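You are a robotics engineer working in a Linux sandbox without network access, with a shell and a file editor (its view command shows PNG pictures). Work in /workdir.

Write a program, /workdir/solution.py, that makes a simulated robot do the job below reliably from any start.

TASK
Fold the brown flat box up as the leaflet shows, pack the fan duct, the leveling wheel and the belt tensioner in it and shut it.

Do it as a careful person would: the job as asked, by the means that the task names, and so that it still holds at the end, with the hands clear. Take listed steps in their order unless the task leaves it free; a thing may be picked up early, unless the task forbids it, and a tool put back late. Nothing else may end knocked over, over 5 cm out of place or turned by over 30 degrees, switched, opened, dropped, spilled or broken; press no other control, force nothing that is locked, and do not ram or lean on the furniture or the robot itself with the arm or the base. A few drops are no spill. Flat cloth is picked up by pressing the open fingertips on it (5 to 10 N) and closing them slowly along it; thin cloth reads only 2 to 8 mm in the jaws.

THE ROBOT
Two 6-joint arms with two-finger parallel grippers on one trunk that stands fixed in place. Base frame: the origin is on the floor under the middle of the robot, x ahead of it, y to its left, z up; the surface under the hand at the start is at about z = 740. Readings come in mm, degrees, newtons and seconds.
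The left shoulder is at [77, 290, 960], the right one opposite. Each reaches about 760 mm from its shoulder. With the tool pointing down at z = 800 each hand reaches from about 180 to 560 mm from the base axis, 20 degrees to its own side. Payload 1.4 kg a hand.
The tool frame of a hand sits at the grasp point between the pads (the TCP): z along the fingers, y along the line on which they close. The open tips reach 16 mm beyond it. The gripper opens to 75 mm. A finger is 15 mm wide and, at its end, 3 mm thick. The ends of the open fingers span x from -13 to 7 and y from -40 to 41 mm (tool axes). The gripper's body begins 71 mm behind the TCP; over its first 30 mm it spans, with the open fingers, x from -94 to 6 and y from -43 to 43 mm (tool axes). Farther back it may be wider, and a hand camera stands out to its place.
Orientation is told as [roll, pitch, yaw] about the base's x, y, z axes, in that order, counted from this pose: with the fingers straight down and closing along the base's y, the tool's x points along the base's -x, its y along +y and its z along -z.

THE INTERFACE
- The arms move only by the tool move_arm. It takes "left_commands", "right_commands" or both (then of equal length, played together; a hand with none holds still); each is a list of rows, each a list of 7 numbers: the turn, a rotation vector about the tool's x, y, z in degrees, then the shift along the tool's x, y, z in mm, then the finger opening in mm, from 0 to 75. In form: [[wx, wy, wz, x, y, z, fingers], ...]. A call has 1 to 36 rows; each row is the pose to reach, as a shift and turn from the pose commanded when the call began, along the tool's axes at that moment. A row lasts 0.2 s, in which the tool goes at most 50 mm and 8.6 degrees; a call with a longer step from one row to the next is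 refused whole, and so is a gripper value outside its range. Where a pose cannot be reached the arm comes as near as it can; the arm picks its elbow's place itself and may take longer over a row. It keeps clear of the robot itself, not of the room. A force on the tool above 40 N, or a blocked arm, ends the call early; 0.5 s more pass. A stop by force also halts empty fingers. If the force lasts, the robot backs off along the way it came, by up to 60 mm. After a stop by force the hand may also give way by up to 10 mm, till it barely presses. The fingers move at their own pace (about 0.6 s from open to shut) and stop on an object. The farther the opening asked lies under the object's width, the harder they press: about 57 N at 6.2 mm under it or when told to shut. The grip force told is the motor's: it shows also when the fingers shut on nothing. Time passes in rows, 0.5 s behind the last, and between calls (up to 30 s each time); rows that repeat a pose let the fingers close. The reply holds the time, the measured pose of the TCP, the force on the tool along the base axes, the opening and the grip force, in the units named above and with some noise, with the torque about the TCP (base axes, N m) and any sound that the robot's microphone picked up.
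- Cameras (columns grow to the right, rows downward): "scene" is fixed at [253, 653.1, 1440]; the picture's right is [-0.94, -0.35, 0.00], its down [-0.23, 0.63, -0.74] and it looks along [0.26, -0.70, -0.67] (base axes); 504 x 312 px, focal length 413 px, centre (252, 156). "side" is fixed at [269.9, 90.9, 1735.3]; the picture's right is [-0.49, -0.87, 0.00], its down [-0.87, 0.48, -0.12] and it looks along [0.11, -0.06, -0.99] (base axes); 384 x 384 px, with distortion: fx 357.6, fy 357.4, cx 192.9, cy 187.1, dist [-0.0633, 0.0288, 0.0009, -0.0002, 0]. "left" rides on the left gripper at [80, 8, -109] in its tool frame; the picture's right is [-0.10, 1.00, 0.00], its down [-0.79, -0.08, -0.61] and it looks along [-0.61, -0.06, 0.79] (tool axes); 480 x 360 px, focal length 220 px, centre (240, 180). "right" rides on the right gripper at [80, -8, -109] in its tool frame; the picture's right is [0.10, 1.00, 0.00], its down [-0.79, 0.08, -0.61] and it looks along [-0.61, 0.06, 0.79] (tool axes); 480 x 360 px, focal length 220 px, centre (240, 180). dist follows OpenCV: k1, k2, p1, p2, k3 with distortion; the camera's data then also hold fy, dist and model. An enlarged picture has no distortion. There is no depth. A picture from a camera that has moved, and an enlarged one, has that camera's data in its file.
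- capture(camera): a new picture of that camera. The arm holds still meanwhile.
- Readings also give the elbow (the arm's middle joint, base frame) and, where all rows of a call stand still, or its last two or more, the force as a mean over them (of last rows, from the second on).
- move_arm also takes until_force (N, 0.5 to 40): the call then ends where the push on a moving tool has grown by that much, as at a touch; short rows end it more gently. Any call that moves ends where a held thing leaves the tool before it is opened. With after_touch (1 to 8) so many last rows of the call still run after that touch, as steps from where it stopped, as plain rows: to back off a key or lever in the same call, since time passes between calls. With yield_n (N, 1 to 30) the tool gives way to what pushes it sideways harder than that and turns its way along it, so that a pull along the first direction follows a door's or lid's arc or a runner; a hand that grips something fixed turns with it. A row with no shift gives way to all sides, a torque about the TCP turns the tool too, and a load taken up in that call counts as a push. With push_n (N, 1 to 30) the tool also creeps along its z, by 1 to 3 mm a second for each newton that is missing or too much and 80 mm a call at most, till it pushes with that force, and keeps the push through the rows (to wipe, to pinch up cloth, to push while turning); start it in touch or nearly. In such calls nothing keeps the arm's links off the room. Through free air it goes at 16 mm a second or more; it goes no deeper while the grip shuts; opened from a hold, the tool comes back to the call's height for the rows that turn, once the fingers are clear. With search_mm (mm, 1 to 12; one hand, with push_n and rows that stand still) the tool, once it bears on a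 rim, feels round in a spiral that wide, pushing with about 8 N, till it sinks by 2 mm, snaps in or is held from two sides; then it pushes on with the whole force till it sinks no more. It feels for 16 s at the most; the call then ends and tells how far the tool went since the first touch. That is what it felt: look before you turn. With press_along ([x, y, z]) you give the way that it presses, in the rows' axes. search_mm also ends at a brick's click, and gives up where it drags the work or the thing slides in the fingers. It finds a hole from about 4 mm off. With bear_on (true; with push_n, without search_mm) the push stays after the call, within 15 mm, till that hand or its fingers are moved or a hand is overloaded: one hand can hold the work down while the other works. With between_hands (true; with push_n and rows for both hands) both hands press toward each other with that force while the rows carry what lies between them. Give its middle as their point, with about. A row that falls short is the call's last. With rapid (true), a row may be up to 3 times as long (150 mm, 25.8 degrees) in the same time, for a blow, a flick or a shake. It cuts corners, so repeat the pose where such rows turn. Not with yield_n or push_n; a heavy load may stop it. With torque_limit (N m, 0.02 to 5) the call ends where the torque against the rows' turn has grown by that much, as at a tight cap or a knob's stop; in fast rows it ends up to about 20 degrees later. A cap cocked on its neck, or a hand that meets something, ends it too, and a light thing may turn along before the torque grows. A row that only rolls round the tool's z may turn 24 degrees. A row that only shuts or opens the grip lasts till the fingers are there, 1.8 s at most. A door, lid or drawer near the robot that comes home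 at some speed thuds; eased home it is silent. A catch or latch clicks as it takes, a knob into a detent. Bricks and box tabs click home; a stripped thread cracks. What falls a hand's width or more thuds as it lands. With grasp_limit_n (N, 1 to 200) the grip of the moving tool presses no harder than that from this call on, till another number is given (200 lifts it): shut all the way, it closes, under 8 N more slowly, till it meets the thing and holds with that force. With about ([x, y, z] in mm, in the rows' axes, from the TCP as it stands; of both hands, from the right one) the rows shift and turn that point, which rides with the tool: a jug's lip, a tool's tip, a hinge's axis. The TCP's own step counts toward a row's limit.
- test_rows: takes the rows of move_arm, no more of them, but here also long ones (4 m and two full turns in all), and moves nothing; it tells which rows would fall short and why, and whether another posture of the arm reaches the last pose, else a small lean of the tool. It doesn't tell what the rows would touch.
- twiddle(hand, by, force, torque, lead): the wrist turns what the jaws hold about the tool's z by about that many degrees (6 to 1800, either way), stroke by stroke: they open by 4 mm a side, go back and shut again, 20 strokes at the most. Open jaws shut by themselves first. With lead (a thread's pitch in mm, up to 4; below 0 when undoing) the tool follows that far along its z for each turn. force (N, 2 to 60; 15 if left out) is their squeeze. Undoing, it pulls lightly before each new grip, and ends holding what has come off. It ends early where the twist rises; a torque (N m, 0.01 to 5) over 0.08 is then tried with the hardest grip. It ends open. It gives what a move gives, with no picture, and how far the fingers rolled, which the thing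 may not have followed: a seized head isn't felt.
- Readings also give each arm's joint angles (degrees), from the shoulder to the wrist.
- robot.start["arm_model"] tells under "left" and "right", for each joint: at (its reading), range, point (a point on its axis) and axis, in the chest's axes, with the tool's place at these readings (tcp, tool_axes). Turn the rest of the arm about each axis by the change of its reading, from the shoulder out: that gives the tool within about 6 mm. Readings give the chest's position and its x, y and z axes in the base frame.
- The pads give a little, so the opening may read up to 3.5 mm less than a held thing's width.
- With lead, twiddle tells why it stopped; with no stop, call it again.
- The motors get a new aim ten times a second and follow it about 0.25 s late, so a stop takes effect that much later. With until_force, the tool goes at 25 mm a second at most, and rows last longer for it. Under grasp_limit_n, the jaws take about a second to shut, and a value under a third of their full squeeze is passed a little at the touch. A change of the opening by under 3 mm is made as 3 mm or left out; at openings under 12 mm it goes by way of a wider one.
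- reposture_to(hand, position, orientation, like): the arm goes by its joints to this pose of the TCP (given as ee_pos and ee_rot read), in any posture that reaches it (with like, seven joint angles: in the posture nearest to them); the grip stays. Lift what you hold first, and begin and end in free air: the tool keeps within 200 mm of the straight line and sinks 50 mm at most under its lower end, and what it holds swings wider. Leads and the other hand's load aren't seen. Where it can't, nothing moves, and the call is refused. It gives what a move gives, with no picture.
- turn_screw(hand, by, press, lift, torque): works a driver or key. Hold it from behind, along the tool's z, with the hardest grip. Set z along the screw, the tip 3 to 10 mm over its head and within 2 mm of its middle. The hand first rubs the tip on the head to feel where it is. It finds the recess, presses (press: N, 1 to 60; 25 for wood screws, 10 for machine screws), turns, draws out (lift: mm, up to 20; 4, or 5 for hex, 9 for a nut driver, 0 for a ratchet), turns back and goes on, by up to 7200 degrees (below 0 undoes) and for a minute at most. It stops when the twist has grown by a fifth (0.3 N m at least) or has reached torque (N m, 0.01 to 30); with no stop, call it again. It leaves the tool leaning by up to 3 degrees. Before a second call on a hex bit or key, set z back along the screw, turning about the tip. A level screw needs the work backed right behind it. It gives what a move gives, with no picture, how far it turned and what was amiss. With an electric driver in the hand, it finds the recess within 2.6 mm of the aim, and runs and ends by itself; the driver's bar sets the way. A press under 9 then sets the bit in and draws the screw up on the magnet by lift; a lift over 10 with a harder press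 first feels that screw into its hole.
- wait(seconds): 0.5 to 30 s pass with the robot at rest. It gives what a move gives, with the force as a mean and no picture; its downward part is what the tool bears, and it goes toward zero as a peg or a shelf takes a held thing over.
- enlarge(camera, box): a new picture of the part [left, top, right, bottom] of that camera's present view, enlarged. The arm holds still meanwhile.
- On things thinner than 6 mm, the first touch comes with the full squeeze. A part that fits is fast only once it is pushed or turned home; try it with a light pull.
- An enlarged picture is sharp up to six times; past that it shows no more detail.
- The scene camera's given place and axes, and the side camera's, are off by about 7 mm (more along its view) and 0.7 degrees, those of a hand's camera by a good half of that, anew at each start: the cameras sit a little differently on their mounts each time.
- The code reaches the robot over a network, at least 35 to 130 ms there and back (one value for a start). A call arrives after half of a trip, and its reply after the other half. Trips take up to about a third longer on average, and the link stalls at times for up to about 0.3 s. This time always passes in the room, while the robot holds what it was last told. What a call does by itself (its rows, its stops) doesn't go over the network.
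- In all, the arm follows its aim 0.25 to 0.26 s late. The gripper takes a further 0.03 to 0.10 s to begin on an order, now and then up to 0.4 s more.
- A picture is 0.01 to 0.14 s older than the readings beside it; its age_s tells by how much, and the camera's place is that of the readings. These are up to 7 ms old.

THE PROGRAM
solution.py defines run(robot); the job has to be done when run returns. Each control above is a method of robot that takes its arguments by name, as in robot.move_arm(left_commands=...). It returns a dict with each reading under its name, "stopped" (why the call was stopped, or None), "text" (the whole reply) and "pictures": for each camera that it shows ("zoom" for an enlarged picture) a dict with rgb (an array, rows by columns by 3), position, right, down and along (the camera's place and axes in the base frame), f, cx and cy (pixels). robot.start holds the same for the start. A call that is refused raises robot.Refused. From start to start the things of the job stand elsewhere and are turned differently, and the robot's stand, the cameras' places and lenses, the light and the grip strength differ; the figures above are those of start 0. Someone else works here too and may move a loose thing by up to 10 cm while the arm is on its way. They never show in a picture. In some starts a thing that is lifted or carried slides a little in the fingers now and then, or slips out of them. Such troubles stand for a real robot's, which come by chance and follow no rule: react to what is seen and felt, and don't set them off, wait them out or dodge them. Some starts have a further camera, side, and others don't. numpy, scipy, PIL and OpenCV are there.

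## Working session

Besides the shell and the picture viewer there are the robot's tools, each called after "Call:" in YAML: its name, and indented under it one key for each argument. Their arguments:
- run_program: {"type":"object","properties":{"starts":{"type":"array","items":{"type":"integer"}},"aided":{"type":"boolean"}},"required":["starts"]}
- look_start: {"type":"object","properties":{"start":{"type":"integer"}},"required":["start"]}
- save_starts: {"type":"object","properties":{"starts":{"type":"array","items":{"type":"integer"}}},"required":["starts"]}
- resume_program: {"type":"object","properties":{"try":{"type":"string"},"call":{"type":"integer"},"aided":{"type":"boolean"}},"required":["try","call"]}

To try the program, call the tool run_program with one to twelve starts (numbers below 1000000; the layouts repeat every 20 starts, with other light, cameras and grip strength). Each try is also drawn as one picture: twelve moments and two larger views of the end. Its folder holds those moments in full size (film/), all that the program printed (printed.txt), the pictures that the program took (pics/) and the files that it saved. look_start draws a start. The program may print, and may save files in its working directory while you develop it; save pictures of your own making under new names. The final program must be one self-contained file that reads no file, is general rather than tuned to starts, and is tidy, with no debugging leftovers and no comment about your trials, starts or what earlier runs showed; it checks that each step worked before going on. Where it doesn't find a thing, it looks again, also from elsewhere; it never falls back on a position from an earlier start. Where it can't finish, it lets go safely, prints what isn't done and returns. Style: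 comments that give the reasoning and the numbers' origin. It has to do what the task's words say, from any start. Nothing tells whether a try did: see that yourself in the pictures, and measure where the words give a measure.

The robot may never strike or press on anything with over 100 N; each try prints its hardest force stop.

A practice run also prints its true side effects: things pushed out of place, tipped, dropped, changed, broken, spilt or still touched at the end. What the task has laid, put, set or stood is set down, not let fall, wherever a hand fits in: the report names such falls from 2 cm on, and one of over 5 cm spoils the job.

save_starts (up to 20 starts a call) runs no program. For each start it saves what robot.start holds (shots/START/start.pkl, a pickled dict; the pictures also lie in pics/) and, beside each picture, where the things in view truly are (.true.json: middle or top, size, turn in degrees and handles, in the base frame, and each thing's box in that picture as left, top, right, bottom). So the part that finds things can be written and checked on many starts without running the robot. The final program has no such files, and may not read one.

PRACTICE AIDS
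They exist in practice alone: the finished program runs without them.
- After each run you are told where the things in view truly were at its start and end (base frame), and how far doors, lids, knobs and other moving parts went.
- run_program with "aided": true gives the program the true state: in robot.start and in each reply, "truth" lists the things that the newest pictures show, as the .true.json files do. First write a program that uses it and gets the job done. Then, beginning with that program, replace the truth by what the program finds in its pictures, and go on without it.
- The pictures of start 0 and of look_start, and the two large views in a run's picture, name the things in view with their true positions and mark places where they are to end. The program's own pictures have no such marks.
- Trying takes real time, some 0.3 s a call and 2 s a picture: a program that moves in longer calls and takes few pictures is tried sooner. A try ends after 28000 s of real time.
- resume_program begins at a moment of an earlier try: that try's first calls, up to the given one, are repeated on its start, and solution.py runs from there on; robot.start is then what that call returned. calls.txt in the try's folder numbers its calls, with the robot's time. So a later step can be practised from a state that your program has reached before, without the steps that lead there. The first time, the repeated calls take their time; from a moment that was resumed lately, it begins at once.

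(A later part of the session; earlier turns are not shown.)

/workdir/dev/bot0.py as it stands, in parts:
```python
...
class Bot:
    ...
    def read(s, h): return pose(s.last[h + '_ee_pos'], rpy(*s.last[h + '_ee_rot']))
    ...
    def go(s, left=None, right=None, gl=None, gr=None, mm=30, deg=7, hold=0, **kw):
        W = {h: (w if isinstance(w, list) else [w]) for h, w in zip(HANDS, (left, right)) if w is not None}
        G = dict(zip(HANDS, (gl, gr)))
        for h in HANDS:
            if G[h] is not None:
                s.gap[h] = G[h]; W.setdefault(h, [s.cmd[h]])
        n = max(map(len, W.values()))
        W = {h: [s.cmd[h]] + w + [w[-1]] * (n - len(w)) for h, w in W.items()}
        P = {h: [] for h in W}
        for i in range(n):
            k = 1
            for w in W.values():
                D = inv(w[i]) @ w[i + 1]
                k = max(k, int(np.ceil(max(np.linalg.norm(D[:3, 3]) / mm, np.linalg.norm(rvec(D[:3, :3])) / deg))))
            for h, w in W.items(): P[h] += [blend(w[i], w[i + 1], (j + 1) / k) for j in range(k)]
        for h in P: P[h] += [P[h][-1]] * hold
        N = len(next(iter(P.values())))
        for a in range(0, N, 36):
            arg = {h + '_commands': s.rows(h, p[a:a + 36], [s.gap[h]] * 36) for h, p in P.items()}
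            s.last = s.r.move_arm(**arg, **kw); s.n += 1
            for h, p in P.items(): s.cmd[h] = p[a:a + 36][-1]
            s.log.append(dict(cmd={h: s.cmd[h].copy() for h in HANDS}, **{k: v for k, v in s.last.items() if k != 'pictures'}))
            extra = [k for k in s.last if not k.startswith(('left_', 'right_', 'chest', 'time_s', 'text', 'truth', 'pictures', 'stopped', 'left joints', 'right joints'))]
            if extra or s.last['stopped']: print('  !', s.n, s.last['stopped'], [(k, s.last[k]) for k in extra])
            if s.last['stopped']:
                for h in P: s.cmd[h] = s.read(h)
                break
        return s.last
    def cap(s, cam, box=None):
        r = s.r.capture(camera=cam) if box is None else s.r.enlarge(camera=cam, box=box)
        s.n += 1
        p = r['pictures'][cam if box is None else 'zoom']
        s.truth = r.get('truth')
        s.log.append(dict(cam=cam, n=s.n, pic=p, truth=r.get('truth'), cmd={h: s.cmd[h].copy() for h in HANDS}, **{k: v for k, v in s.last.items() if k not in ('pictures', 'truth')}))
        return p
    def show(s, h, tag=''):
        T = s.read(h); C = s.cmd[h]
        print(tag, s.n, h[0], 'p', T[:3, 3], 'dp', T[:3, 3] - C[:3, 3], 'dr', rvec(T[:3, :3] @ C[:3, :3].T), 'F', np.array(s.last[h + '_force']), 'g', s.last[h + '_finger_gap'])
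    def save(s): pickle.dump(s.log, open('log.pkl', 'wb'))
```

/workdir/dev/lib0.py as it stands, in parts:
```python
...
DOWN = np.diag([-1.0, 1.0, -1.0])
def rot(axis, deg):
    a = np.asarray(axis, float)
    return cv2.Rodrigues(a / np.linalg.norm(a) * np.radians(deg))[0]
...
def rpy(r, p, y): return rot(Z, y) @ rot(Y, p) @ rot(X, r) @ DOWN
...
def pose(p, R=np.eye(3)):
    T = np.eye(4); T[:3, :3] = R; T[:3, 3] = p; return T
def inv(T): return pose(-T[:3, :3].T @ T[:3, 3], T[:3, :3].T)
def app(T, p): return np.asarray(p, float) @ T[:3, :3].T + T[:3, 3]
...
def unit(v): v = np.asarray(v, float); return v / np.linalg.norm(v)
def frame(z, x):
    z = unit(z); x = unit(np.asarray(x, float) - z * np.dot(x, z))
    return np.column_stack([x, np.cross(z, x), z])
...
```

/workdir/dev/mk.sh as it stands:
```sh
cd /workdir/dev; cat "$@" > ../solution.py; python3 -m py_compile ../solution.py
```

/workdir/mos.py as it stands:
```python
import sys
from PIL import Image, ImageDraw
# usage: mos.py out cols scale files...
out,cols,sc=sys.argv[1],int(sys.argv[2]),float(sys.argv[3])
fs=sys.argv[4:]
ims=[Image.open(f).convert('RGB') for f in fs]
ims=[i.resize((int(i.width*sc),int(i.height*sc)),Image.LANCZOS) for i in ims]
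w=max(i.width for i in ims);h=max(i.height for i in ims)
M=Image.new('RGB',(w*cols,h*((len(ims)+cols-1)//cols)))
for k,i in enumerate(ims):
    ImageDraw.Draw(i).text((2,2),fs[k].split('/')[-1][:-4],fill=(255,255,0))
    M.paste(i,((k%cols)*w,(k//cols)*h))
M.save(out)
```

View /workdir/v/a.png

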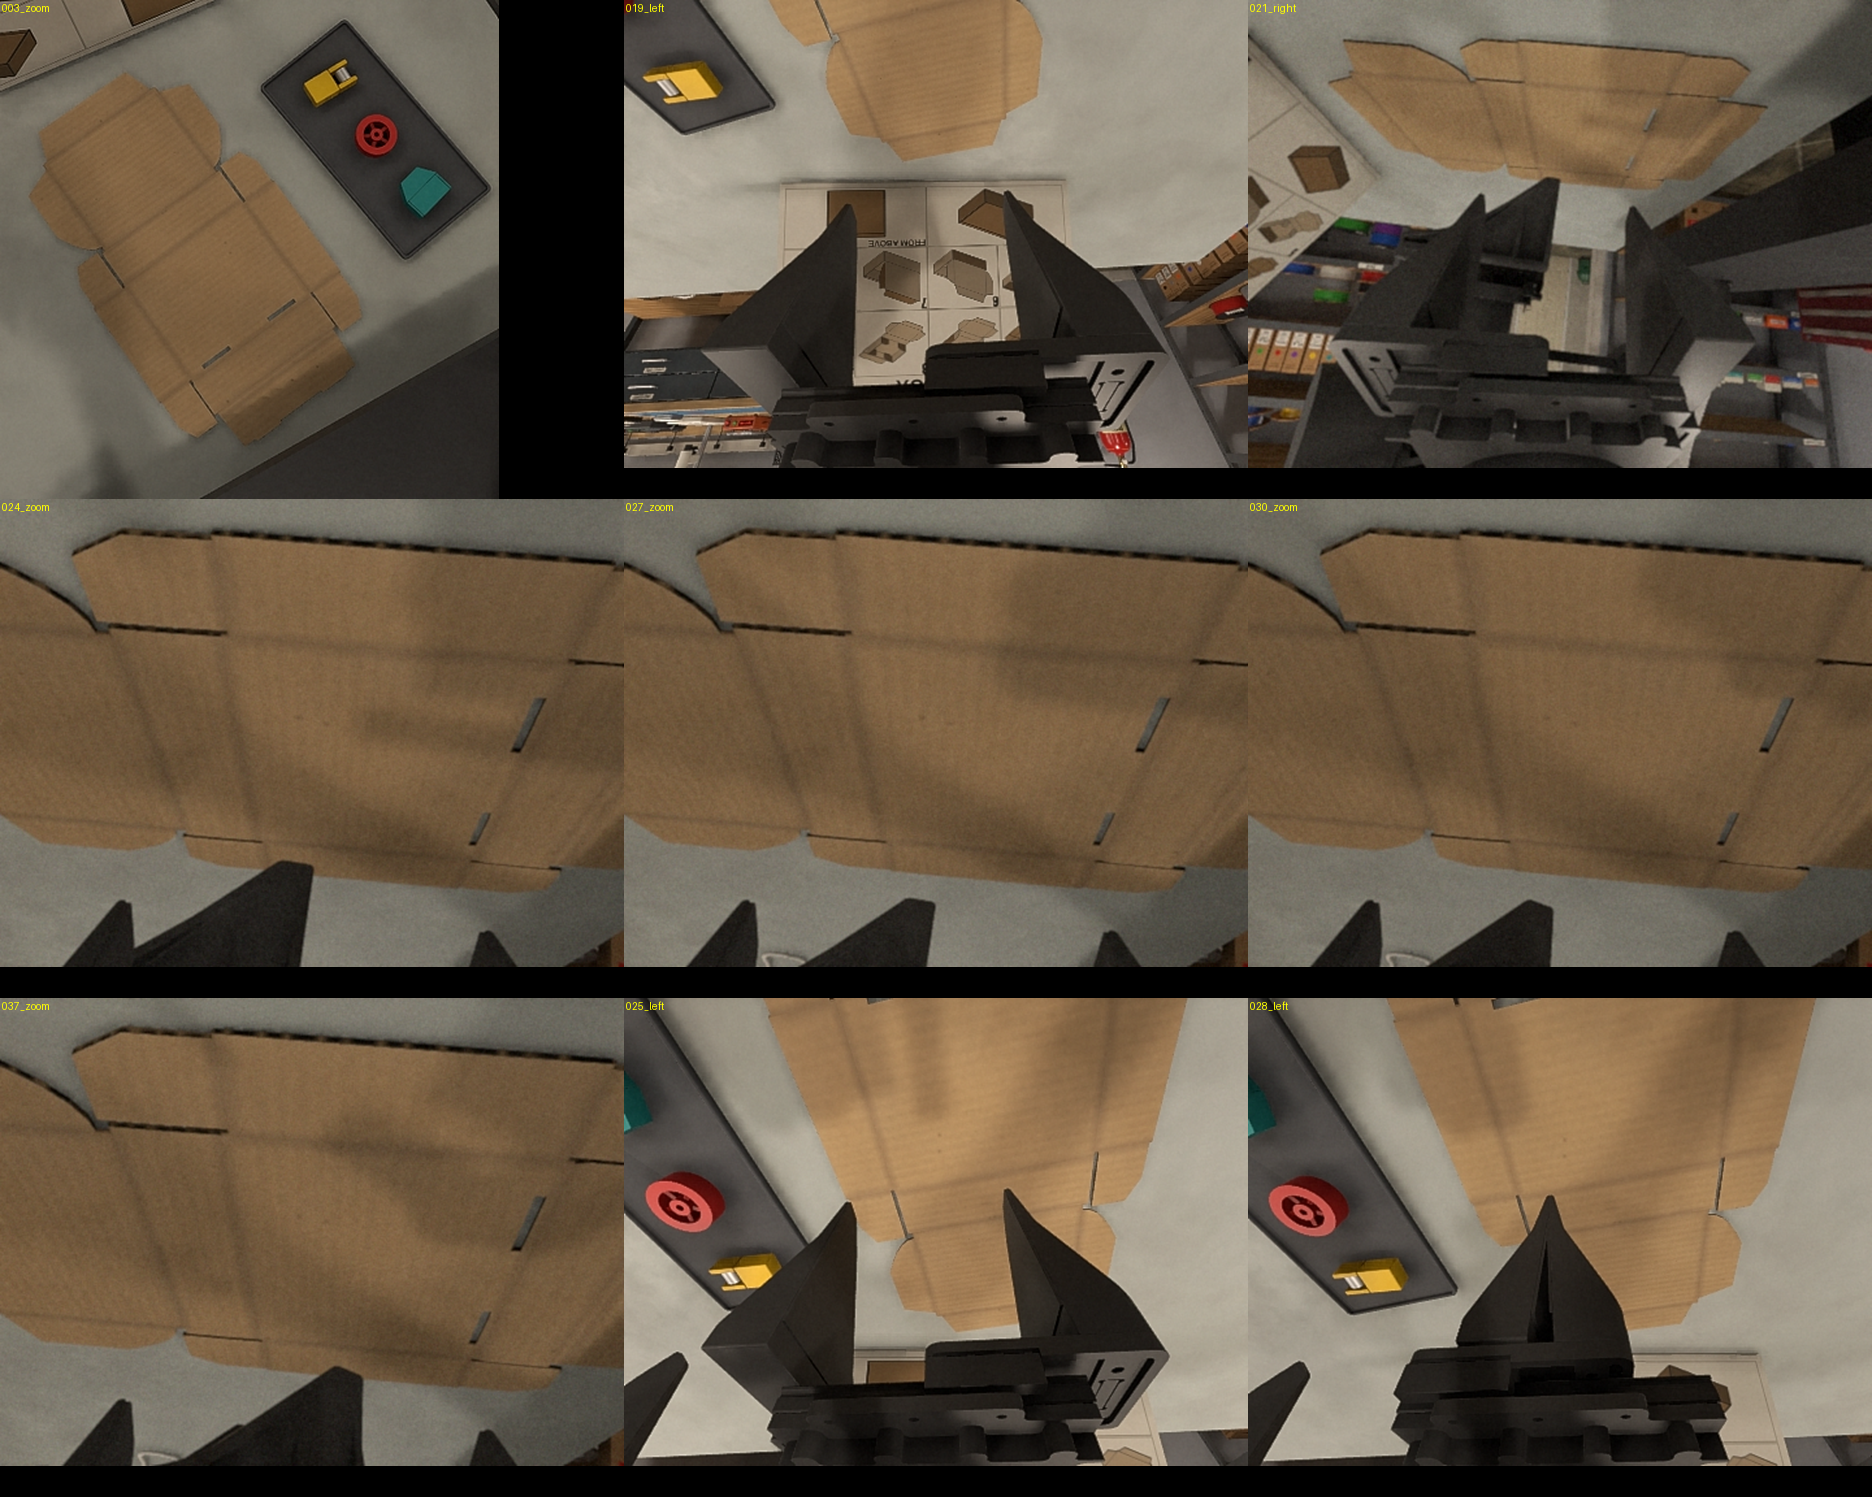

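View /workdir/runs/004_start0/film.png

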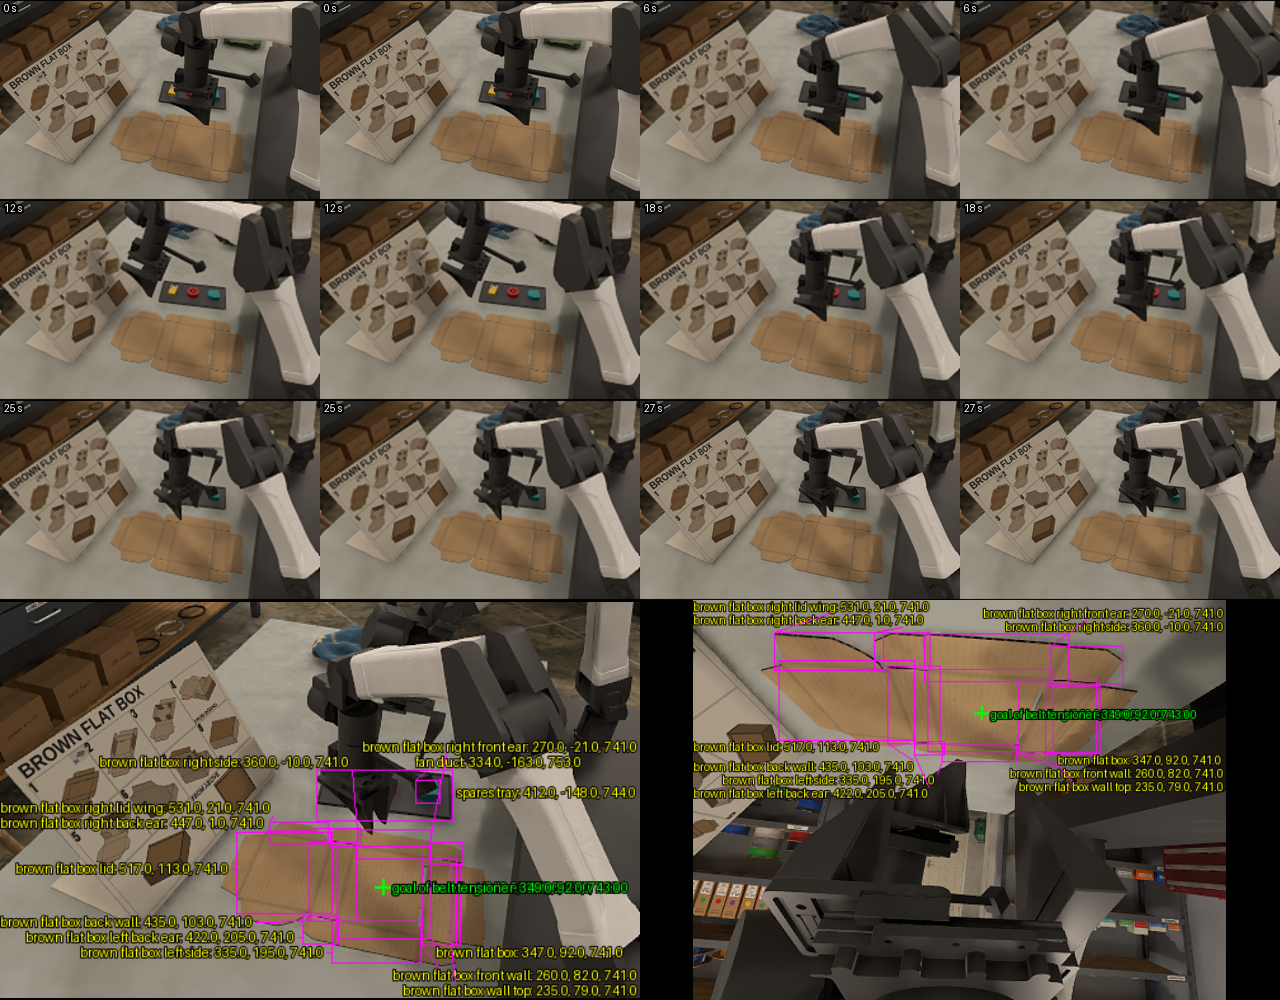

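```bash
cd /workdir/dev; cat > g1.py <<'E'
exec(open('lib0.py').read())
import json,glob,collections
acc=collections.defaultdict(list)
for i in range(20):
    T={}
    for f in glob.glob(f'../shots/{i}/pics/*.true.json'):
        for t in json.load(open(f))['things']: T[t['name']]=t
    b=T['brown flat box']; 
    a=T['brown flat box back wall']['centre']; c=T['brown flat box inner wall']['centre'] if 'brown flat box inner wall' in T else b['centre']
    yaw=np.degrees(np.arctan2(a[1]-c[1],a[0]-c[0]))
    B=inv(pose(b['centre'],rot(Z,(yaw+b['yaw']+90)/2)))
    for n,t in T.items():
        if 'pivot' in t: acc[n].append(np.r_[app(B,t['centre']),app(B,t['pivot']),app(B,t['handles'][0]) if 'handles' in t else [0,0,0]])
for n,v in acc.items(): print(n,len(v),np.mean(v,0))
L=pickle.load(open('../runs/004_start0/log.pkl','rb'))
B=pose([347,92,743],rot(Z,7))
def rect(p,B,s=3):
    xs,ys=np.meshgrid(np.arange(-175,290,1/s),np.arange(140,-140,-1/s))
    P=app(B,np.stack([xs,ys,0*xs],-1))-p['position']
    d=P@p['along']
    return cv2.remap(p['rgb'],(p['cx']+p['f']*(P@p['right'])/d-.5).astype('f4'),(p['cy']+p['f']*(P@p['down'])/d-.5).astype('f4'),cv2.INTER_CUBIC)
pics=[l for l in L if 'pic' in l]
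for k,l in enumerate(pics):
    print(k,l['cam'],l['n'],l['pic']['f'])
    for t in l['truth']:
        if 'lid' in t['name'] or 'tuck' in t['name']:
            if k in (1,11): print('   ',t['name'],app(inv(B),t['centre']),app(inv(B),t['pivot']),t['shut_open'],t.get('handles'))
cv2.imwrite('../v/a.png',np.vstack([rect(pics[1]['pic'],B),rect(pics[4]['pic'],B)])[...,::-1])
E
python3 g1.py
```

```text
brown flat box left side 20 [  0.3 103.3   0.    0.2  81.5   0.    0.    0.    0. ]
brown flat box front wall 20 [-88.1   0.    0.  -66.4   0.    0.    0.    0.    0. ]
brown flat box left front ear 20 [ -90.   103.1    0.   -63.   103.9    0.  -111.    94.1    0. ]
brown flat box wall top 19 [-112.9    0.2    0.  -109.6    0.1    0.     0.     0.     0. ]
brown flat box inner wall 19 [-137.5    0.3    0.  -116.2    0.3    0.  -150.7    0.2    0. ]
brown flat box left back ear 20 [ 87.8 102.9   0.   63.4 103.7   0.  105.9  94.    0. ]
brown flat box back wall 20 [88.4 -0.   0.  66.7  0.   0.   0.   0.   0. ]
brown flat box right side 20 [   0.  -103.1    0.     0.1  -81.4    0.     0.     0.     0. ]
brown flat box right front ear 18 [ -90.2 -103.     0.   -63.1 -103.6    0.  -111.1  -98.6    0. ]
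brown flat box right back ear 19 [  87.7 -102.9    0.    63.1 -103.8    0.   105.8  -98.8    0. ]
brown flat box lid 3 [171.6  -0.4   0.  109.7  -0.3   0.    0.    0.    0. ]
brown flat box left lid wing 3 [174.6  92.4   0.  171.8  76.5   0.  184.2 103.3   0. ]
0 side 2 357.6
1 side 3 679.7
    brown flat box left lid wing [174.6  92.4  -2. ] [171.6  76.7  -2. ] [90.0, 0.0] [[517.0, 217.0, 741.0]]
2 side 4 1237.9
3 side 5 1242.7
4 scene 6 945.3
5 left 8 219.6
6 left 9 376.4
7 left 11 219.6
8 left 12 376.4
9 left 14 219.6
10 left 15 376.4
11 left 17 219.6
    brown flat box lid [171.3   0.1  -2. ] [109.8  -0.4  -2. ] [90.0, 0.0] None
    brown flat box left lid wing [174.6  92.4  -2. ] [171.6  76.7  -2. ] [90.0, 0.0] [[517.0, 217.0, 741.0]]
    brown flat box right lid wing [174.  -92.9  -2. ] [171.8 -77.5  -2. ] [90.0, 0.0] [[542.0, 11.0, 741.0]]
    brown flat box lid flap [249.8  -0.4  -2. ] [232.7  -0.4  -2. ] [90.0, 0.0] [[605.0, 123.0, 741.0]]
12 right 19 219.6
13 right 21 527.0
14 left 22 219.6
15 right 24 527.0
16 left 25 219.6
17 right 27 527.0
18 left 28 219.6
19 right 30 527.0
20 left 31 219.6
21 right 33 527.0
22 left 34 219.6
23 right 36 527.0
24 left 37 219.6
```

View /workdir/v/a.png

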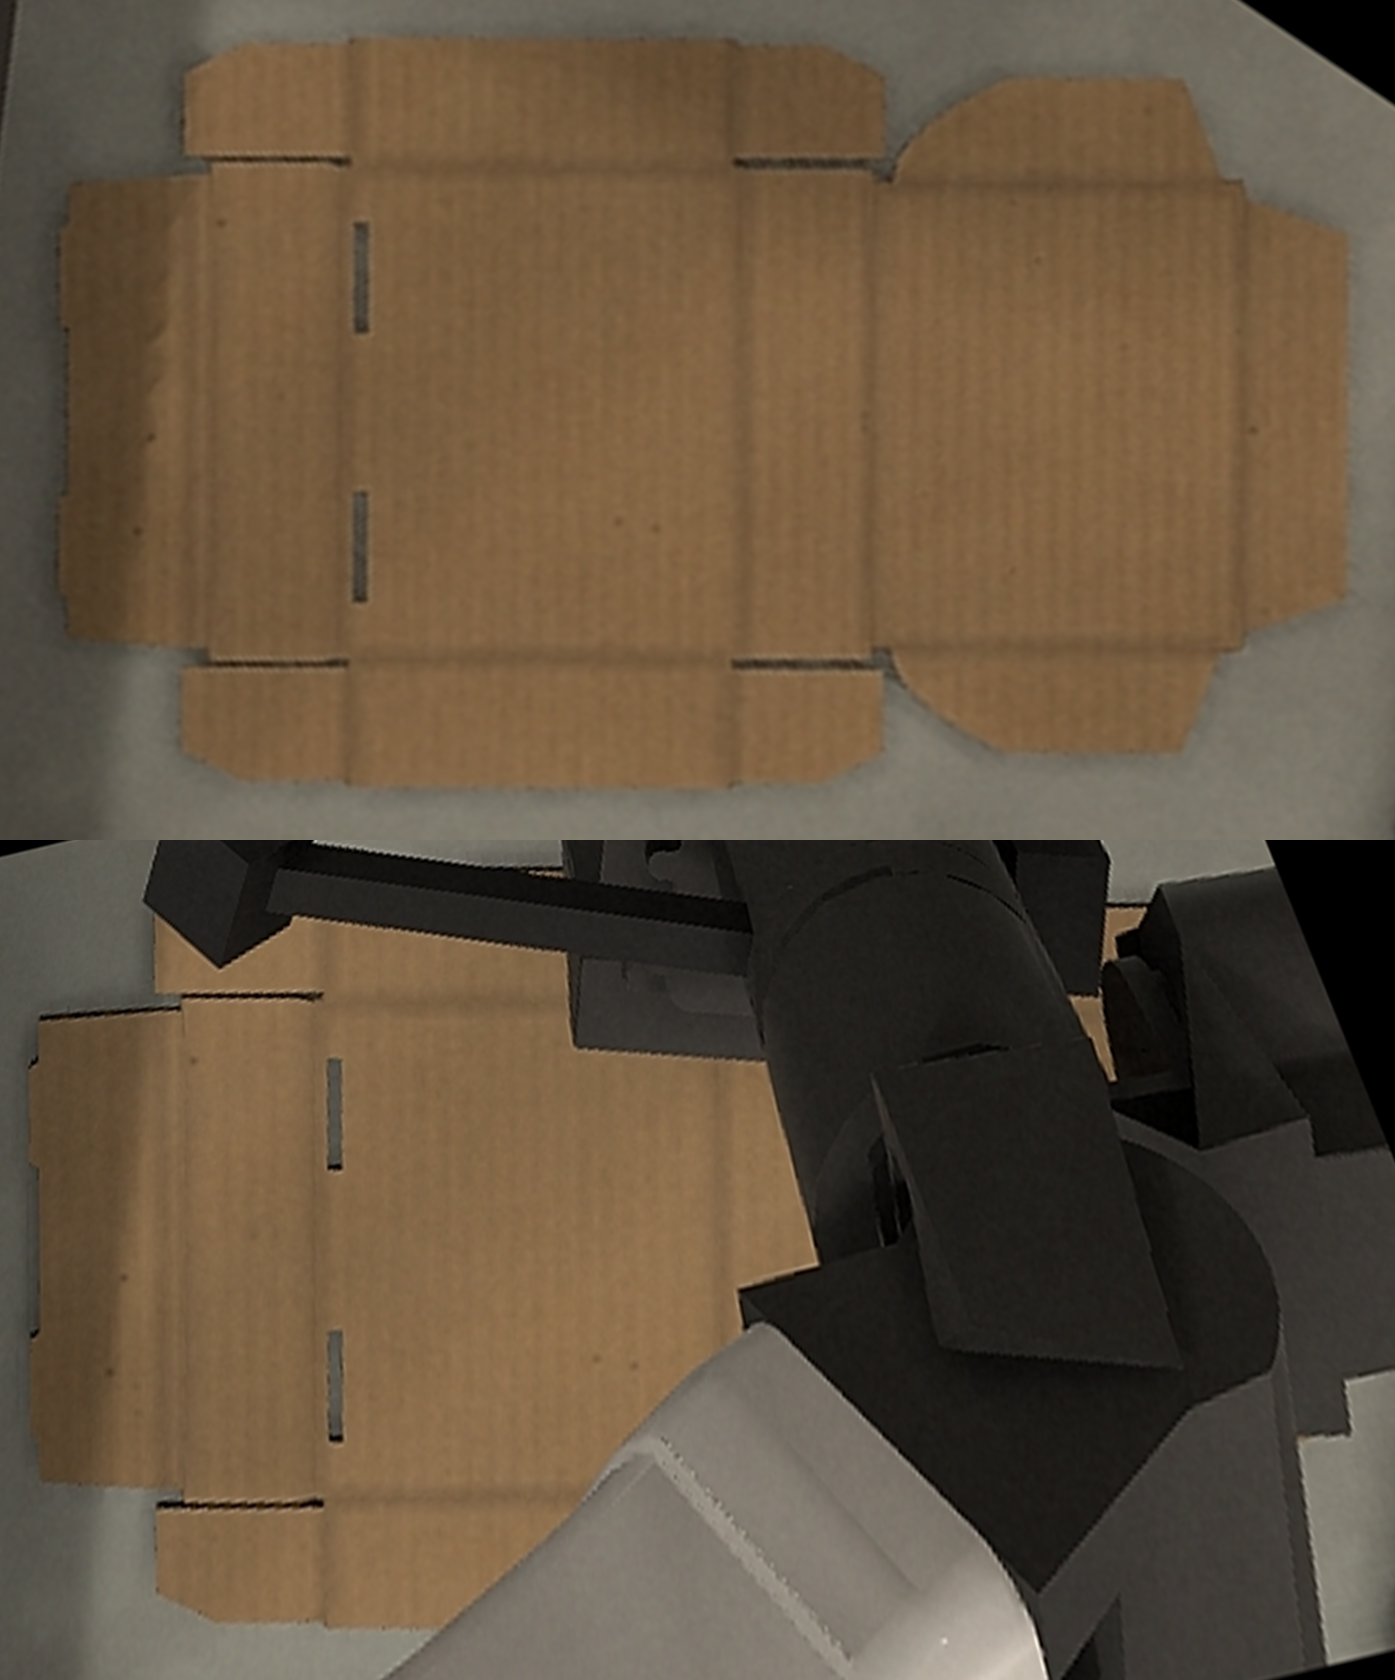

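```bash
cd /workdir/dev; cat >> bot0.py <<'E'
SHORT={'left side':'LS','right side':'RS','front wall':'FW','wall top':'WT','inner wall':'IW','back wall':'BW','lid':'LID','lid flap':'LF','left front ear':'LFE','right front ear':'RFE','left back ear':'LBE','right back ear':'RBE','left lid wing':'LW','right lid wing':'RW'}
def tshort(tr):
    if not tr: return ''
    tr = tr['things'] if isinstance(tr, dict) else tr
    o = []
    for t in tr:
        if t['name'] == 'brown flat box': o.insert(0, 'box %s %s t%s' % ([int(v) for v in t['centre']], t['yaw'] + 90, t['tilt']))
        elif 'now' in t and abs(t['now']) > 0.6: o.append('%s %.0f' % (SHORT.get(t['name'][15:], t['name']), t['now']))
    return ' '.join(o)
def tbox(tr):
    t = [t for t in tr if t['name'] == 'brown flat box'][0]
    return pose([t['centre'][0], t['centre'][1], 740], rot(Z, t['yaw'] + 90))
def zoom_at(b, cam, P, half=42):
    c = b.r.start['pictures'][cam]; d = np.asarray(P, float) - c['position']
    u = c['cx'] + c['f'] * (d @ c['right']) / (d @ c['along']); v = c['cy'] + c['f'] * (d @ c['down']) / (d @ c['along'])
    h, w = c['rgb'].shape[:2]; hv = half * h / w
    u = np.clip(u, half, w - half); v = np.clip(v, hv, h - hv)
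    return b.cap(cam, [int(u - half), int(v - hv), int(u + half), int(v + hv)])
E
cat > e2.py <<'E'
def run(robot):
    b = Bot(robot)
    c = robot.start['pictures']['scene']
    P = np.array([400, 250, 880.]); v = unit(P + [0,0,30] - c['position'])
    # tool y along the view, then tool x along the view
    zz = unit(-Z - v * (-Z @ v))
    R1 = frame(zz, -X - v * (-X @ v))
    b.go(left=pose(P, R1), right=pose([350, -250, 900], rpy(0, 0, 0)), gl=0, gr=0, hold=2); b.show('left')
    zoom_at(b, 'scene', P - R1[:, 2] * 30 - R1[:,0]*20, 80); zoom_at(b, 'scene', P, 42)
    R2 = R1 @ rot(Z, 90)
    for g in (0, 75):
        b.go(left=pose(P, R2), gl=g, hold=3); b.show('left')
        zoom_at(b, 'scene', P - R1[:, 2] * 30, 80); zoom_at(b, 'scene', P, 42)
    B = tbox(robot.start['truth'])
    def tip(p, R): return B @ pose(np.array(p, float) - R @ [0, 0, 16], R)
    RL = rot(X, -20) @ DOWN; RR = rot(X, 30) @ DOWN
    b.go(left=tip([0, 40, 60], RL), right=tip([0, -140, 60], RR), gl=0, hold=1)
    b.go(left=tip([0, 40, 20], RL), right=tip([0, -140, 20], RR), hold=1)
    b.cap('side')
    for z in (10, 5, 0, -5, -10):
        b.go(left=tip([0, 40, z], RL), right=tip([0, -140, max(z,-5)], RR), hold=2); b.show('left', z); b.show('right', z)
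    zoom_at(b, 'scene', app(B, [0, -120, 10]), 60)
    for y in (-132, -126, -120, -115):
        b.go(right=tip([0, y, -2], RR), mm=4, hold=2); b.show('right', y); print(tshort(b.last['truth']))
    zoom_at(b, 'scene', app(B, [0, -120, 10]), 60)
    for a in (10, 20, 35, 50, 70, 90, 110):
        b.go(right=tip([0, -81.5 - 33 * np.cos(np.radians(a)), 33 * np.sin(np.radians(a))], RR), mm=4, hold=2); b.show('right', a); print(tshort(b.last['truth']))
        if a in (20, 70): zoom_at(b, 'scene', app(B, [0, -120, 10]), 60)
    b.go(right=tip([0, -140, 60], RR), hold=2); print(tshort(b.last['truth']))
    b.cap('side'); print(tshort(b.truth))
    b.last = robot.wait(seconds=5); print(tshort(b.last['truth']))
    b.save()
E
sh mk.sh lib0.py bot0.py e2.py
```

```text
(no output)
```

Call:
run_program:
  starts: [0]
  aided: true

```text
start 0: the program ran to its end; ended at 43 s after 35 calls; force stops 0; side effects: none; picture: runs/005_start0/film.png
truly, at the start (base frame, mm): brown flat box middle [347.0, 92.0, 741.0], turned -83.0 degrees; fan duct middle [334.0, -163.0, 753.0], turned -74.0 degrees; brown flat box inside top [349.0, 92.0, 743.0], turned -83.0 degrees; leveling wheel middle [412.0, -148.0, 753.0], turned -80.0 degrees; belt tensioner middle [491.0, -134.0, 753.0], turned -88.0 degrees; spares tray middle [412.0, -148.0, 744.0], turned -80.0 degrees; brown flat box left side middle [335.0, 195.0, 741.0], turned to 0.0 degrees (shut 90.0, open 0.0); brown flat box front wall middle [260.0, 82.0, 741.0], turned to -0.0 degrees (shut 90.0, open 0.0); brown flat box left front ear middle [245.0, 184.0, 741.0], turned to -0.0 degrees (shut 90.0, open 0.0); brown flat box wall top middle [235.0, 79.0, 741.0], turned to -0.0 degrees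 (shut 90.0, open 0.0); brown flat box inner wall middle [211.0, 76.0, 741.0], turned to 0.0 degrees (shut 90.0, open 0.0); brown flat box left back ear middle [422.0, 205.0, 741.0], turned to 0.0 degrees (shut 90.0, open 0.0); brown flat box back wall middle [435.0, 103.0, 741.0], turned to -0.0 degrees (shut 90.0, open 0.0); brown flat box right side middle [360.0, -10.0, 741.0], turned to 0.0 degrees (shut 90.0, open 0.0); brown flat box right front ear middle [270.0, -21.0, 741.0], turned to -0.0 degrees (shut 90.0, open 0.0); brown flat box right back ear middle [447.0, 1.0, 741.0], turned to 0.0 degrees (shut 90.0, open 0.0)
truly, at the end (base frame, mm): brown flat box middle [347.0, 92.0, 741.0], turned -83.0 degrees; fan duct middle [334.0, -163.0, 753.0], turned -74.0 degrees; brown flat box inside top [349.0, 92.0, 743.0], turned -83.0 degrees; leveling wheel middle [412.0, -148.0, 753.0], turned -80.0 degrees; belt tensioner middle [491.0, -134.0, 753.0], turned -88.0 degrees; brown flat box front wall middle [260.0, 82.0, 741.0], turned to -0.0 degrees (shut 90.0, open 0.0); brown flat box right side middle [360.0, -10.0, 741.0], turned to 0.0 degrees (shut 90.0, open 0.0); brown flat box wall top middle [235.0, 79.0, 741.0], turned to -0.0 degrees (shut 90.0, open 0.0); brown flat box inner wall middle [211.0, 76.0, 741.0], turned to 0.0 degrees (shut 90.0, open 0.0); brown flat box right back ear middle [447.0, 1.0, 741.0], turned to 0.0 degrees (shut 90.0, open 0.0); brown flat box right front ear middle [270.0, -21.0, 741.0], turned to -0.0 degrees (shut 90.0, open 0.0); brown flat box left side middle [335.0, 195.0, 741.0], turned to 0.0 degrees (shut 90.0, open 0.0); brown flat box left front ear middle [245.0, 184.0, 741.0], turned to -0.0 degrees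 (shut 90.0, open 0.0); spares tray middle [412.0, -148.0, 744.0], turned -80.0 degrees; brown flat box back wall middle [435.0, 103.0, 741.0], turned to -0.0 degrees (shut 90.0, open 0.0); brown flat box left back ear middle [422.0, 205.0, 741.0], turned to 0.0 degrees (shut 90.0, open 0.0)
truly, parts that move: brown flat box left side turns from 90 (shut) to 0 (open) degrees: 0 at the start, 0 to 0 on the way, 0 at the end; brown flat box front wall turns from 90 (shut) to 0 (open) degrees: -0 at the start, -0 to -0 on the way, -0 at the end; brown flat box left front ear turns from 90 (shut) to 0 (open) degrees: -0 at the start, -0 to -0 on the way, -0 at the end; brown flat box wall top turns from 90 (shut) to 0 (open) degrees: -0 at the start, -0 to -0 on the way, -0 at the end; brown flat box inner wall turns from 90 (shut) to 0 (open) degrees: 0 at the start, 0 to 0 on the way, 0 at the end; brown flat box left back ear turns from 90 (shut) to 0 (open) degrees: 0 at the start, 0 to 0 on the way, 0 at the end; brown flat box back wall turns from 90 (shut) to 0 (open) degrees: -0 at the start, -0 to -0 on the way, -0 at the end; brown flat box right side turns from 90 (shut) to 0 (open) degrees: 0 at the start, 0 to 0 on the way, 0 at the end
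.8 -1.3 -1.3] g 0.0
 7 l p [366.9 211.1 903.9] dp [-33.1 -38.9  23.9] dr [-17.5  -3.   -6.6] F [-0.4  0.5 -0.3] g 75.0
10 13 l p [300.6  74.4 825.3] dp [-40.9 -62.7  60.3] dr [-17.8  -3.5  -6.6] F [-0.6  0.6  0.8] g 0.0
10 13 r p [368.  -32.9 779.2] dp [ 3.  22.  15.3] dr [-0.1 -0.2  0.1] F [ 0.8 -1.   0.7] g 0.0
5 14 l p [300.6  73.  820.7] dp [-40.9 -64.1  60.7] dr [-17.8  -3.4  -6.6] F [ 0.4 -0.2  0.3] g 0.0
5 14 r p [368.  -32.9 773.2] dp [ 3.  22.  14.3] dr [-0.1 -0.   0.1] F [-1.4 -0.5 -0.1] g 0.0
0 15 l p [300.5  71.5 816.1] dp [-41.  -65.6  61.1] dr [-17.8  -3.4  -6.6] F [0.2 0.  0.3] g 0.0
0 15 r p [368.9 -32.6 769.3] dp [ 3.9 22.3 15.4] dr [ 0.  -0.3  0.1] F [-0.2 -0.2  1.3] g 0.0
-5 16 l p [300.8  69.7 811.7] dp [-40.7 -67.4  61.7] dr [-17.8  -3.5  -6.6] F [-1.1  0.9  0.9] g 0.0
-5 16 r p [368.7 -32.6 763.7] dp [ 3.7 22.3 14.8] dr [-0.1 -0.2 -0. ] F [0.6 0.6 1. ] g 0.0
-10 17 l p [300.8  68.8 806.3] dp [-40.7 -68.3  61.3] dr [-17.8  -3.4  -6.6] F [-0.7  0.9  1.2] g 0.0
-10 17 r p [368.7 -32.7 763.7] dp [ 3.7 22.2 14.8] dr [-0.1 -0.2 -0. ] F [ 0.3 -0.6  0.7] g 0.0
-132 19 r p [365.9 -25.9 765.2] dp [ 1.8 21.1 13.3] dr [ 0.  -0.   0.2] F [-1.4 -0.4  0.6] g 0.0
box [347, 92, 741] 7.0 t0
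-126 20 r p [366.3 -19.3 767.3] dp [ 3.  21.7 15.4] dr [ 0.2 -0.2  0.2] F [-1.4 -0.7  0.7] g 0.0
box [347, 92, 741] 7.0 t0
-120 21 r p [364.5 -13.6 766.8] dp [ 1.9 21.4 14.9] dr [ 0.2 -0.1  0.2] F [-0.5 -0.7  0.3] g 0.0
box [347, 92, 741] 7.0 t0
-115 22 r p [363.3  -8.9 766.7] dp [ 1.3 21.2 14.8] dr [0.1 0.1 0.2] F [-1.3 -2.3  1.5] g 0.0
box [347, 92, 741] 7.0 t0
10 24 r p [363.3  -8.8 769. ] dp [ 1.4 20.3  9.4] dr [-0.   0.4  0.2] F [ 0.2 -0.3 -1.4] g 0.0
box [347, 92, 741] 7.0 t0
20 25 r p [362.4  -7.1 774.9] dp [ 0.7 20.5  9.8] dr [-0.1  0.5  0.2] F [ 0.7 -0.3 -1.5] g 0.0
box [347, 92, 741] 7.0 t0
35 27 r p [362.1  -3.1 783.8] dp [ 0.9 20.6 11. ] dr [-0.   0.4  0.2] F [-0.1 -0.5 -1.4] g 0.0
box [347, 92, 741] 7.0 t0
50 28 r p [361.6   3.2 789.7] dp [ 1.1 21.1 10.6] dr [0.  0.4 0.2] F [ 0.3  0.1 -2. ] g 0.0
box [347, 92, 741] 7.0 t0
70 29 r p [360.3  12.5 795. ] dp [ 1.  20.5 10.1] dr [-0.   0.4  0.2] F [-0.1 -0.6 -0.5] g 0.0
box [347, 92, 741] 7.0 t0
90 31 r p [360.3  24.4 801.1] dp [ 2.4 21.2 14.2] dr [ 0.2 -0.1  0.2] F [-0.7 -0.6 -0.4] g 0.0
box [347, 92, 741] 7.0 t0
110 32 r p [358.5  35.  799.3] dp [ 2.  20.6 14.4] dr [0.1 0.  0.2] F [-1.8 -1.2  0.3] g 0.0
box [347, 92, 741] 7.0 t0
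box [347, 92, 741] 7.0 t0
box [347, 92, 741] 7.0 t0
box [347, 92, 741] 7.0 t0
```

```bash
cd /workdir/runs/005*; head -12 printed.txt; python3 /workdir/mos.py /workdir/v/a.png 3 1.3 pics/*zoom.png
```

```text
  ! 1 None [('left hand out of reach, approached as far as the arm can', 'row 6 (row 6: joint 4 at its end (1 is at the shoulder); short by 15.0 mm and 5.0 degrees)')]
 1 l p [369.2 209.3 903.1] dp [-30.8 -40.7  23.1] dr [-18.1  -3.7  -6.7] F [-3.1  1.7 -0.2] g 0.0
 4 l p [367.2 211.8 902.4] dp [-32.8 -38.2  22.4] dr [-17.   -3.1  -6.3] F [ 1.8 -1.3 -1.3] g 0.0
 7 l p [366.9 211.1 903.9] dp [-33.1 -38.9  23.9] dr [-17.5  -3.   -6.6] F [-0.4  0.5 -0.3] g 75.0
10 13 l p [300.6  74.4 825.3] dp [-40.9 -62.7  60.3] dr [-17.8  -3.5  -6.6] F [-0.6  0.6  0.8] g 0.0
10 13 r p [368.  -32.9 779.2] dp [ 3.  22.  15.3] dr [-0.1 -0.2  0.1] F [ 0.8 -1.   0.7] g 0.0
5 14 l p [300.6  73.  820.7] dp [-40.9 -64.1  60.7] dr [-17.8  -3.4  -6.6] F [ 0.4 -0.2  0.3] g 0.0
5 14 r p [368.  -32.9 773.2] dp [ 3.  22.  14.3] dr [-0.1 -0.   0.1] F [-1.4 -0.5 -0.1] g 0.0
0 15 l p [300.5  71.5 816.1] dp [-41.  -65.6  61.1] dr [-17.8  -3.4  -6.6] F [0.2 0.  0.3] g 0.0
0 15 r p [368.9 -32.6 769.3] dp [ 3.9 22.3 15.4] dr [ 0.  -0.3  0.1] F [-0.2 -0.2  1.3] g 0.0
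-5 16 l p [300.8  69.7 811.7] dp [-40.7 -67.4  61.7] dr [-17.8  -3.5  -6.6] F [-1.1  0.9  0.9] g 0.0
-5 16 r p [368.7 -32.6 763.7] dp [ 3.7 22.3 14.8] dr [-0.1 -0.2 -0. ] F [0.6 0.6 1. ] g 0.0
```

View /workdir/v/a.png

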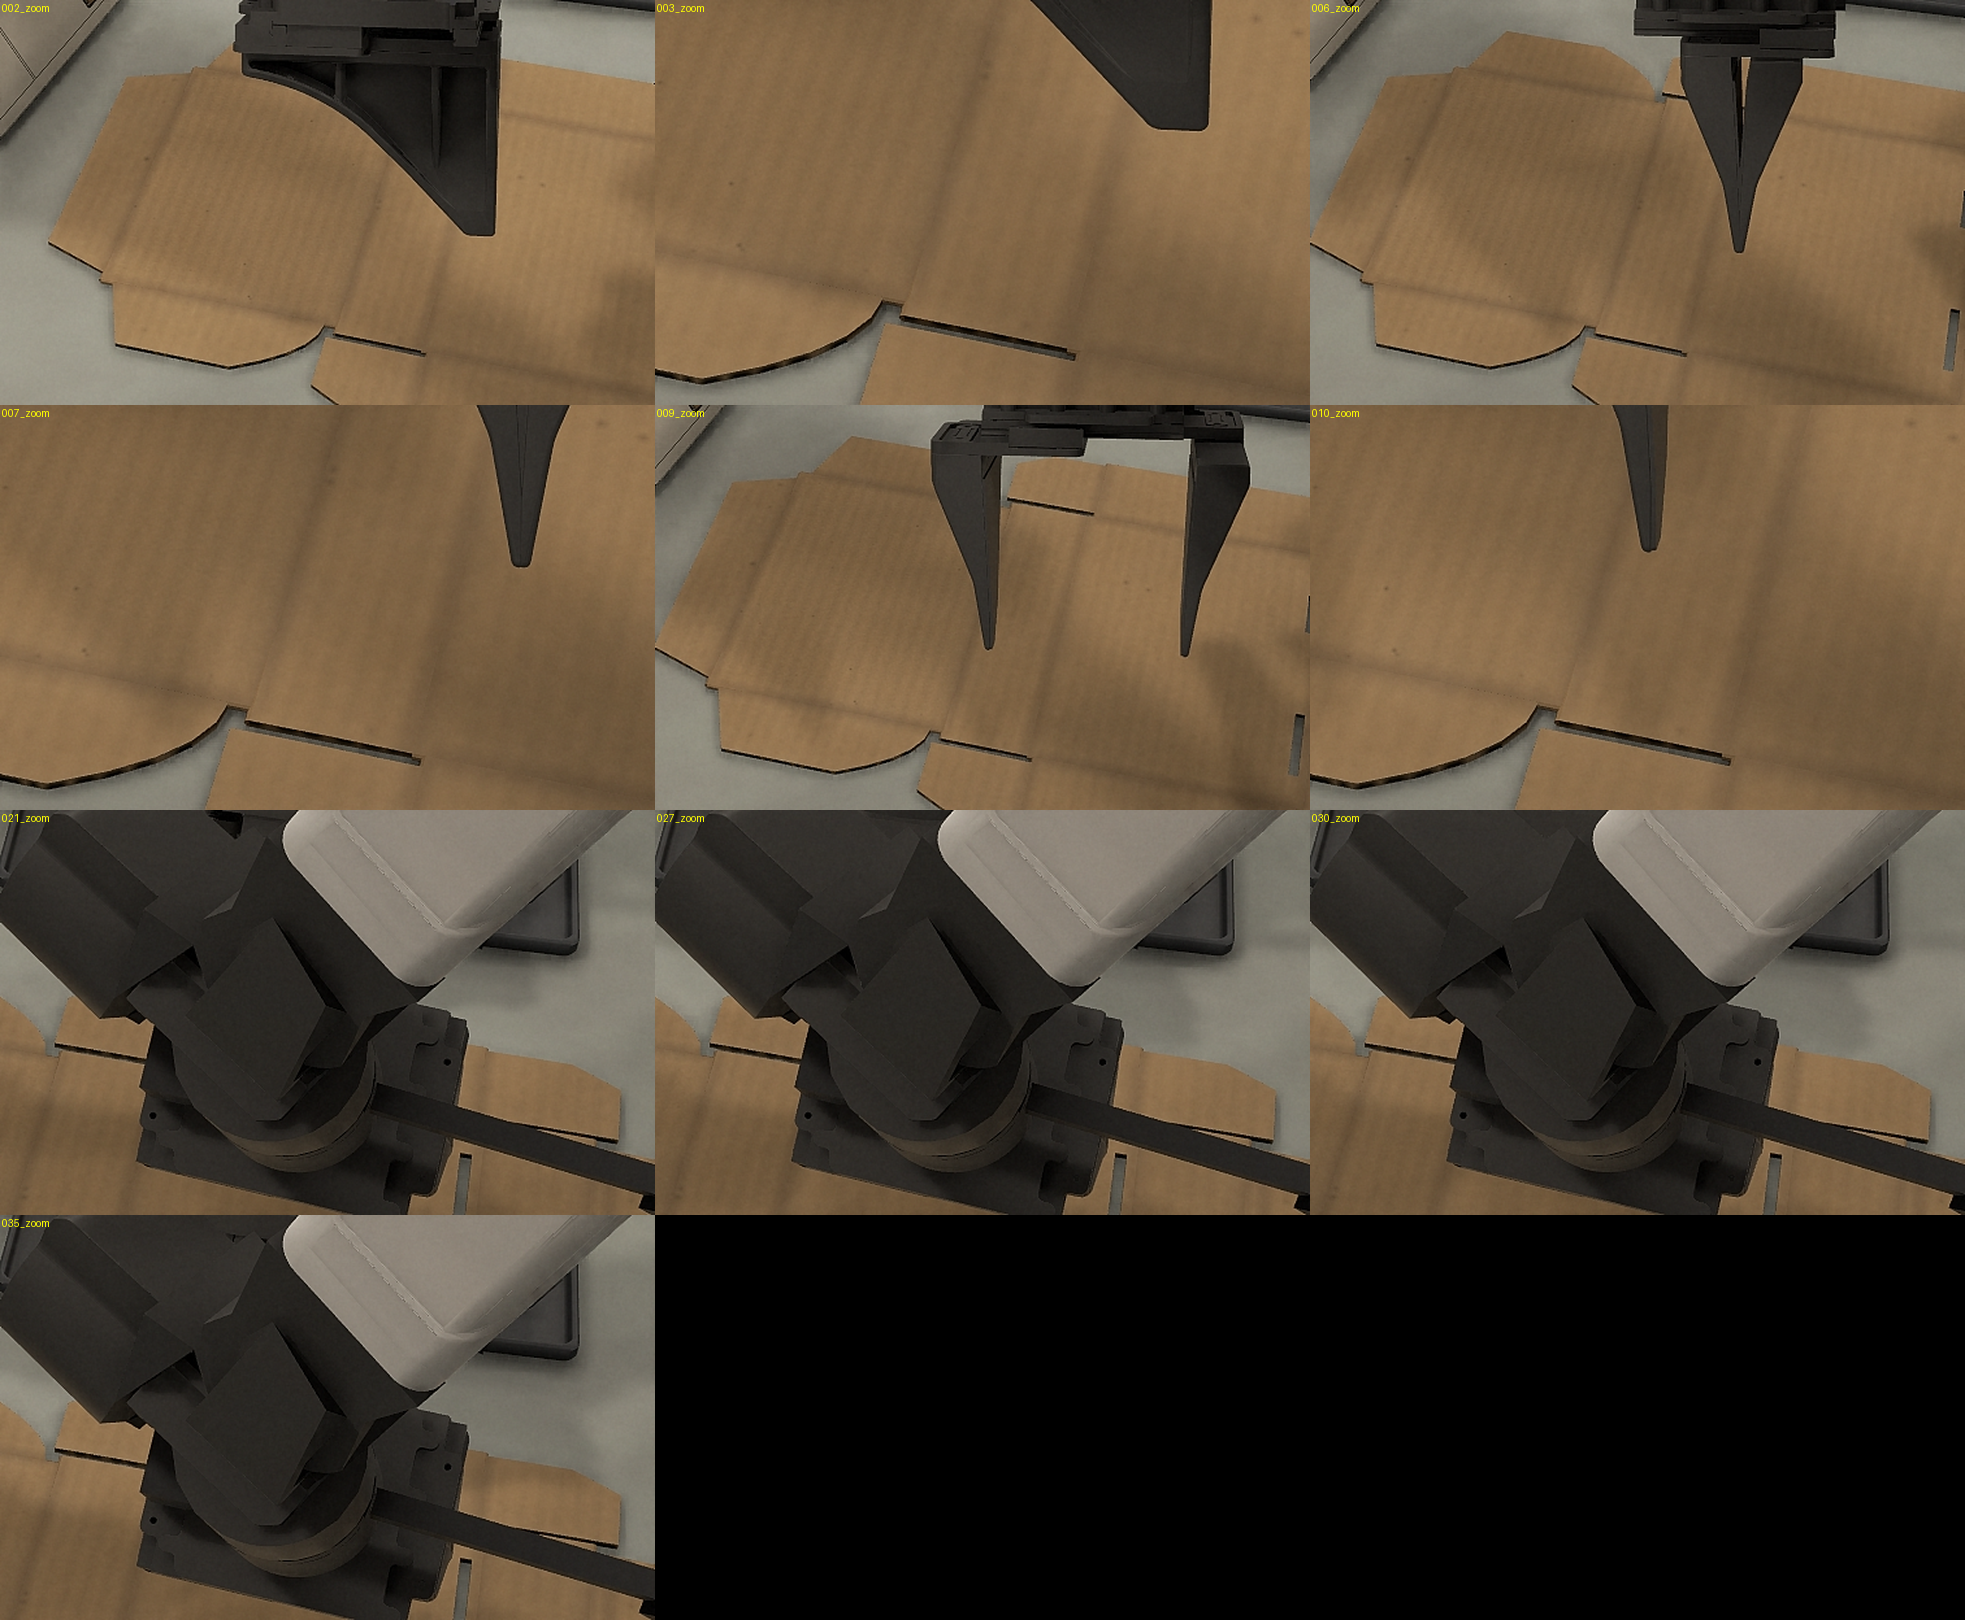

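```bash
cd /workdir/dev; python3 - <<'E'
s=open('bot0.py').read()
s=s.replace("if s.last['stopped']:\n","if s.last['stopped'] or any('reach' in k for k in extra):\n")
open('bot0.py','w').write(s)
E
cat > e2.py <<'E'
def run(robot):
    b = Bot(robot)
    B = tbox(robot.start['truth'])
    def tip(p, R): return B @ pose(np.array(p, float) - R @ [0, 0, 16], R)
    RL = rot(X, -20) @ DOWN; RR = rot(X, 30) @ DOWN
    b.go(left=tip([0, 40, 60], RL), right=tip([0, -140, 60], RR), gl=0, gr=0, hold=1)
    b.go(left=tip([0, 40, 20], RL), right=tip([0, -140, 20], RR), hold=1)
    b.cap('side'); b.cap('left'); b.cap('right')
    for z in (10, 5, 0, -5, -10, -15):
        b.go(left=tip([0, 40, z], RL), right=tip([0, -140, max(z,-5)], RR), hold=2); b.show('left', z); b.show('right', z)
    b.cap('right'); b.cap('left')
    for y in (-132, -126, -120, -115):
        b.go(right=tip([0, y, -2], RR), mm=4, hold=2); b.show('right', y); print(tshort(b.last['truth']))
    b.cap('right')
    for a in (10, 20, 35, 50, 70, 90, 110):
        b.go(right=tip([0, -81.5 - 33 * np.cos(np.radians(a)), 33 * np.sin(np.radians(a))], RR), mm=4, hold=2); b.show('right', a); print(tshort(b.last['truth']))
        if a in (20, 70): b.cap('right')
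    b.go(right=tip([0, -140, 60], RR), hold=2); print(tshort(b.last['truth']))
    b.cap('side'); print(tshort(b.truth))
    b.last = robot.wait(seconds=5); print(tshort(b.last['truth']))
    b.save()
E
sh mk.sh lib0.py bot0.py e2.py
```

```text
(no output)
```

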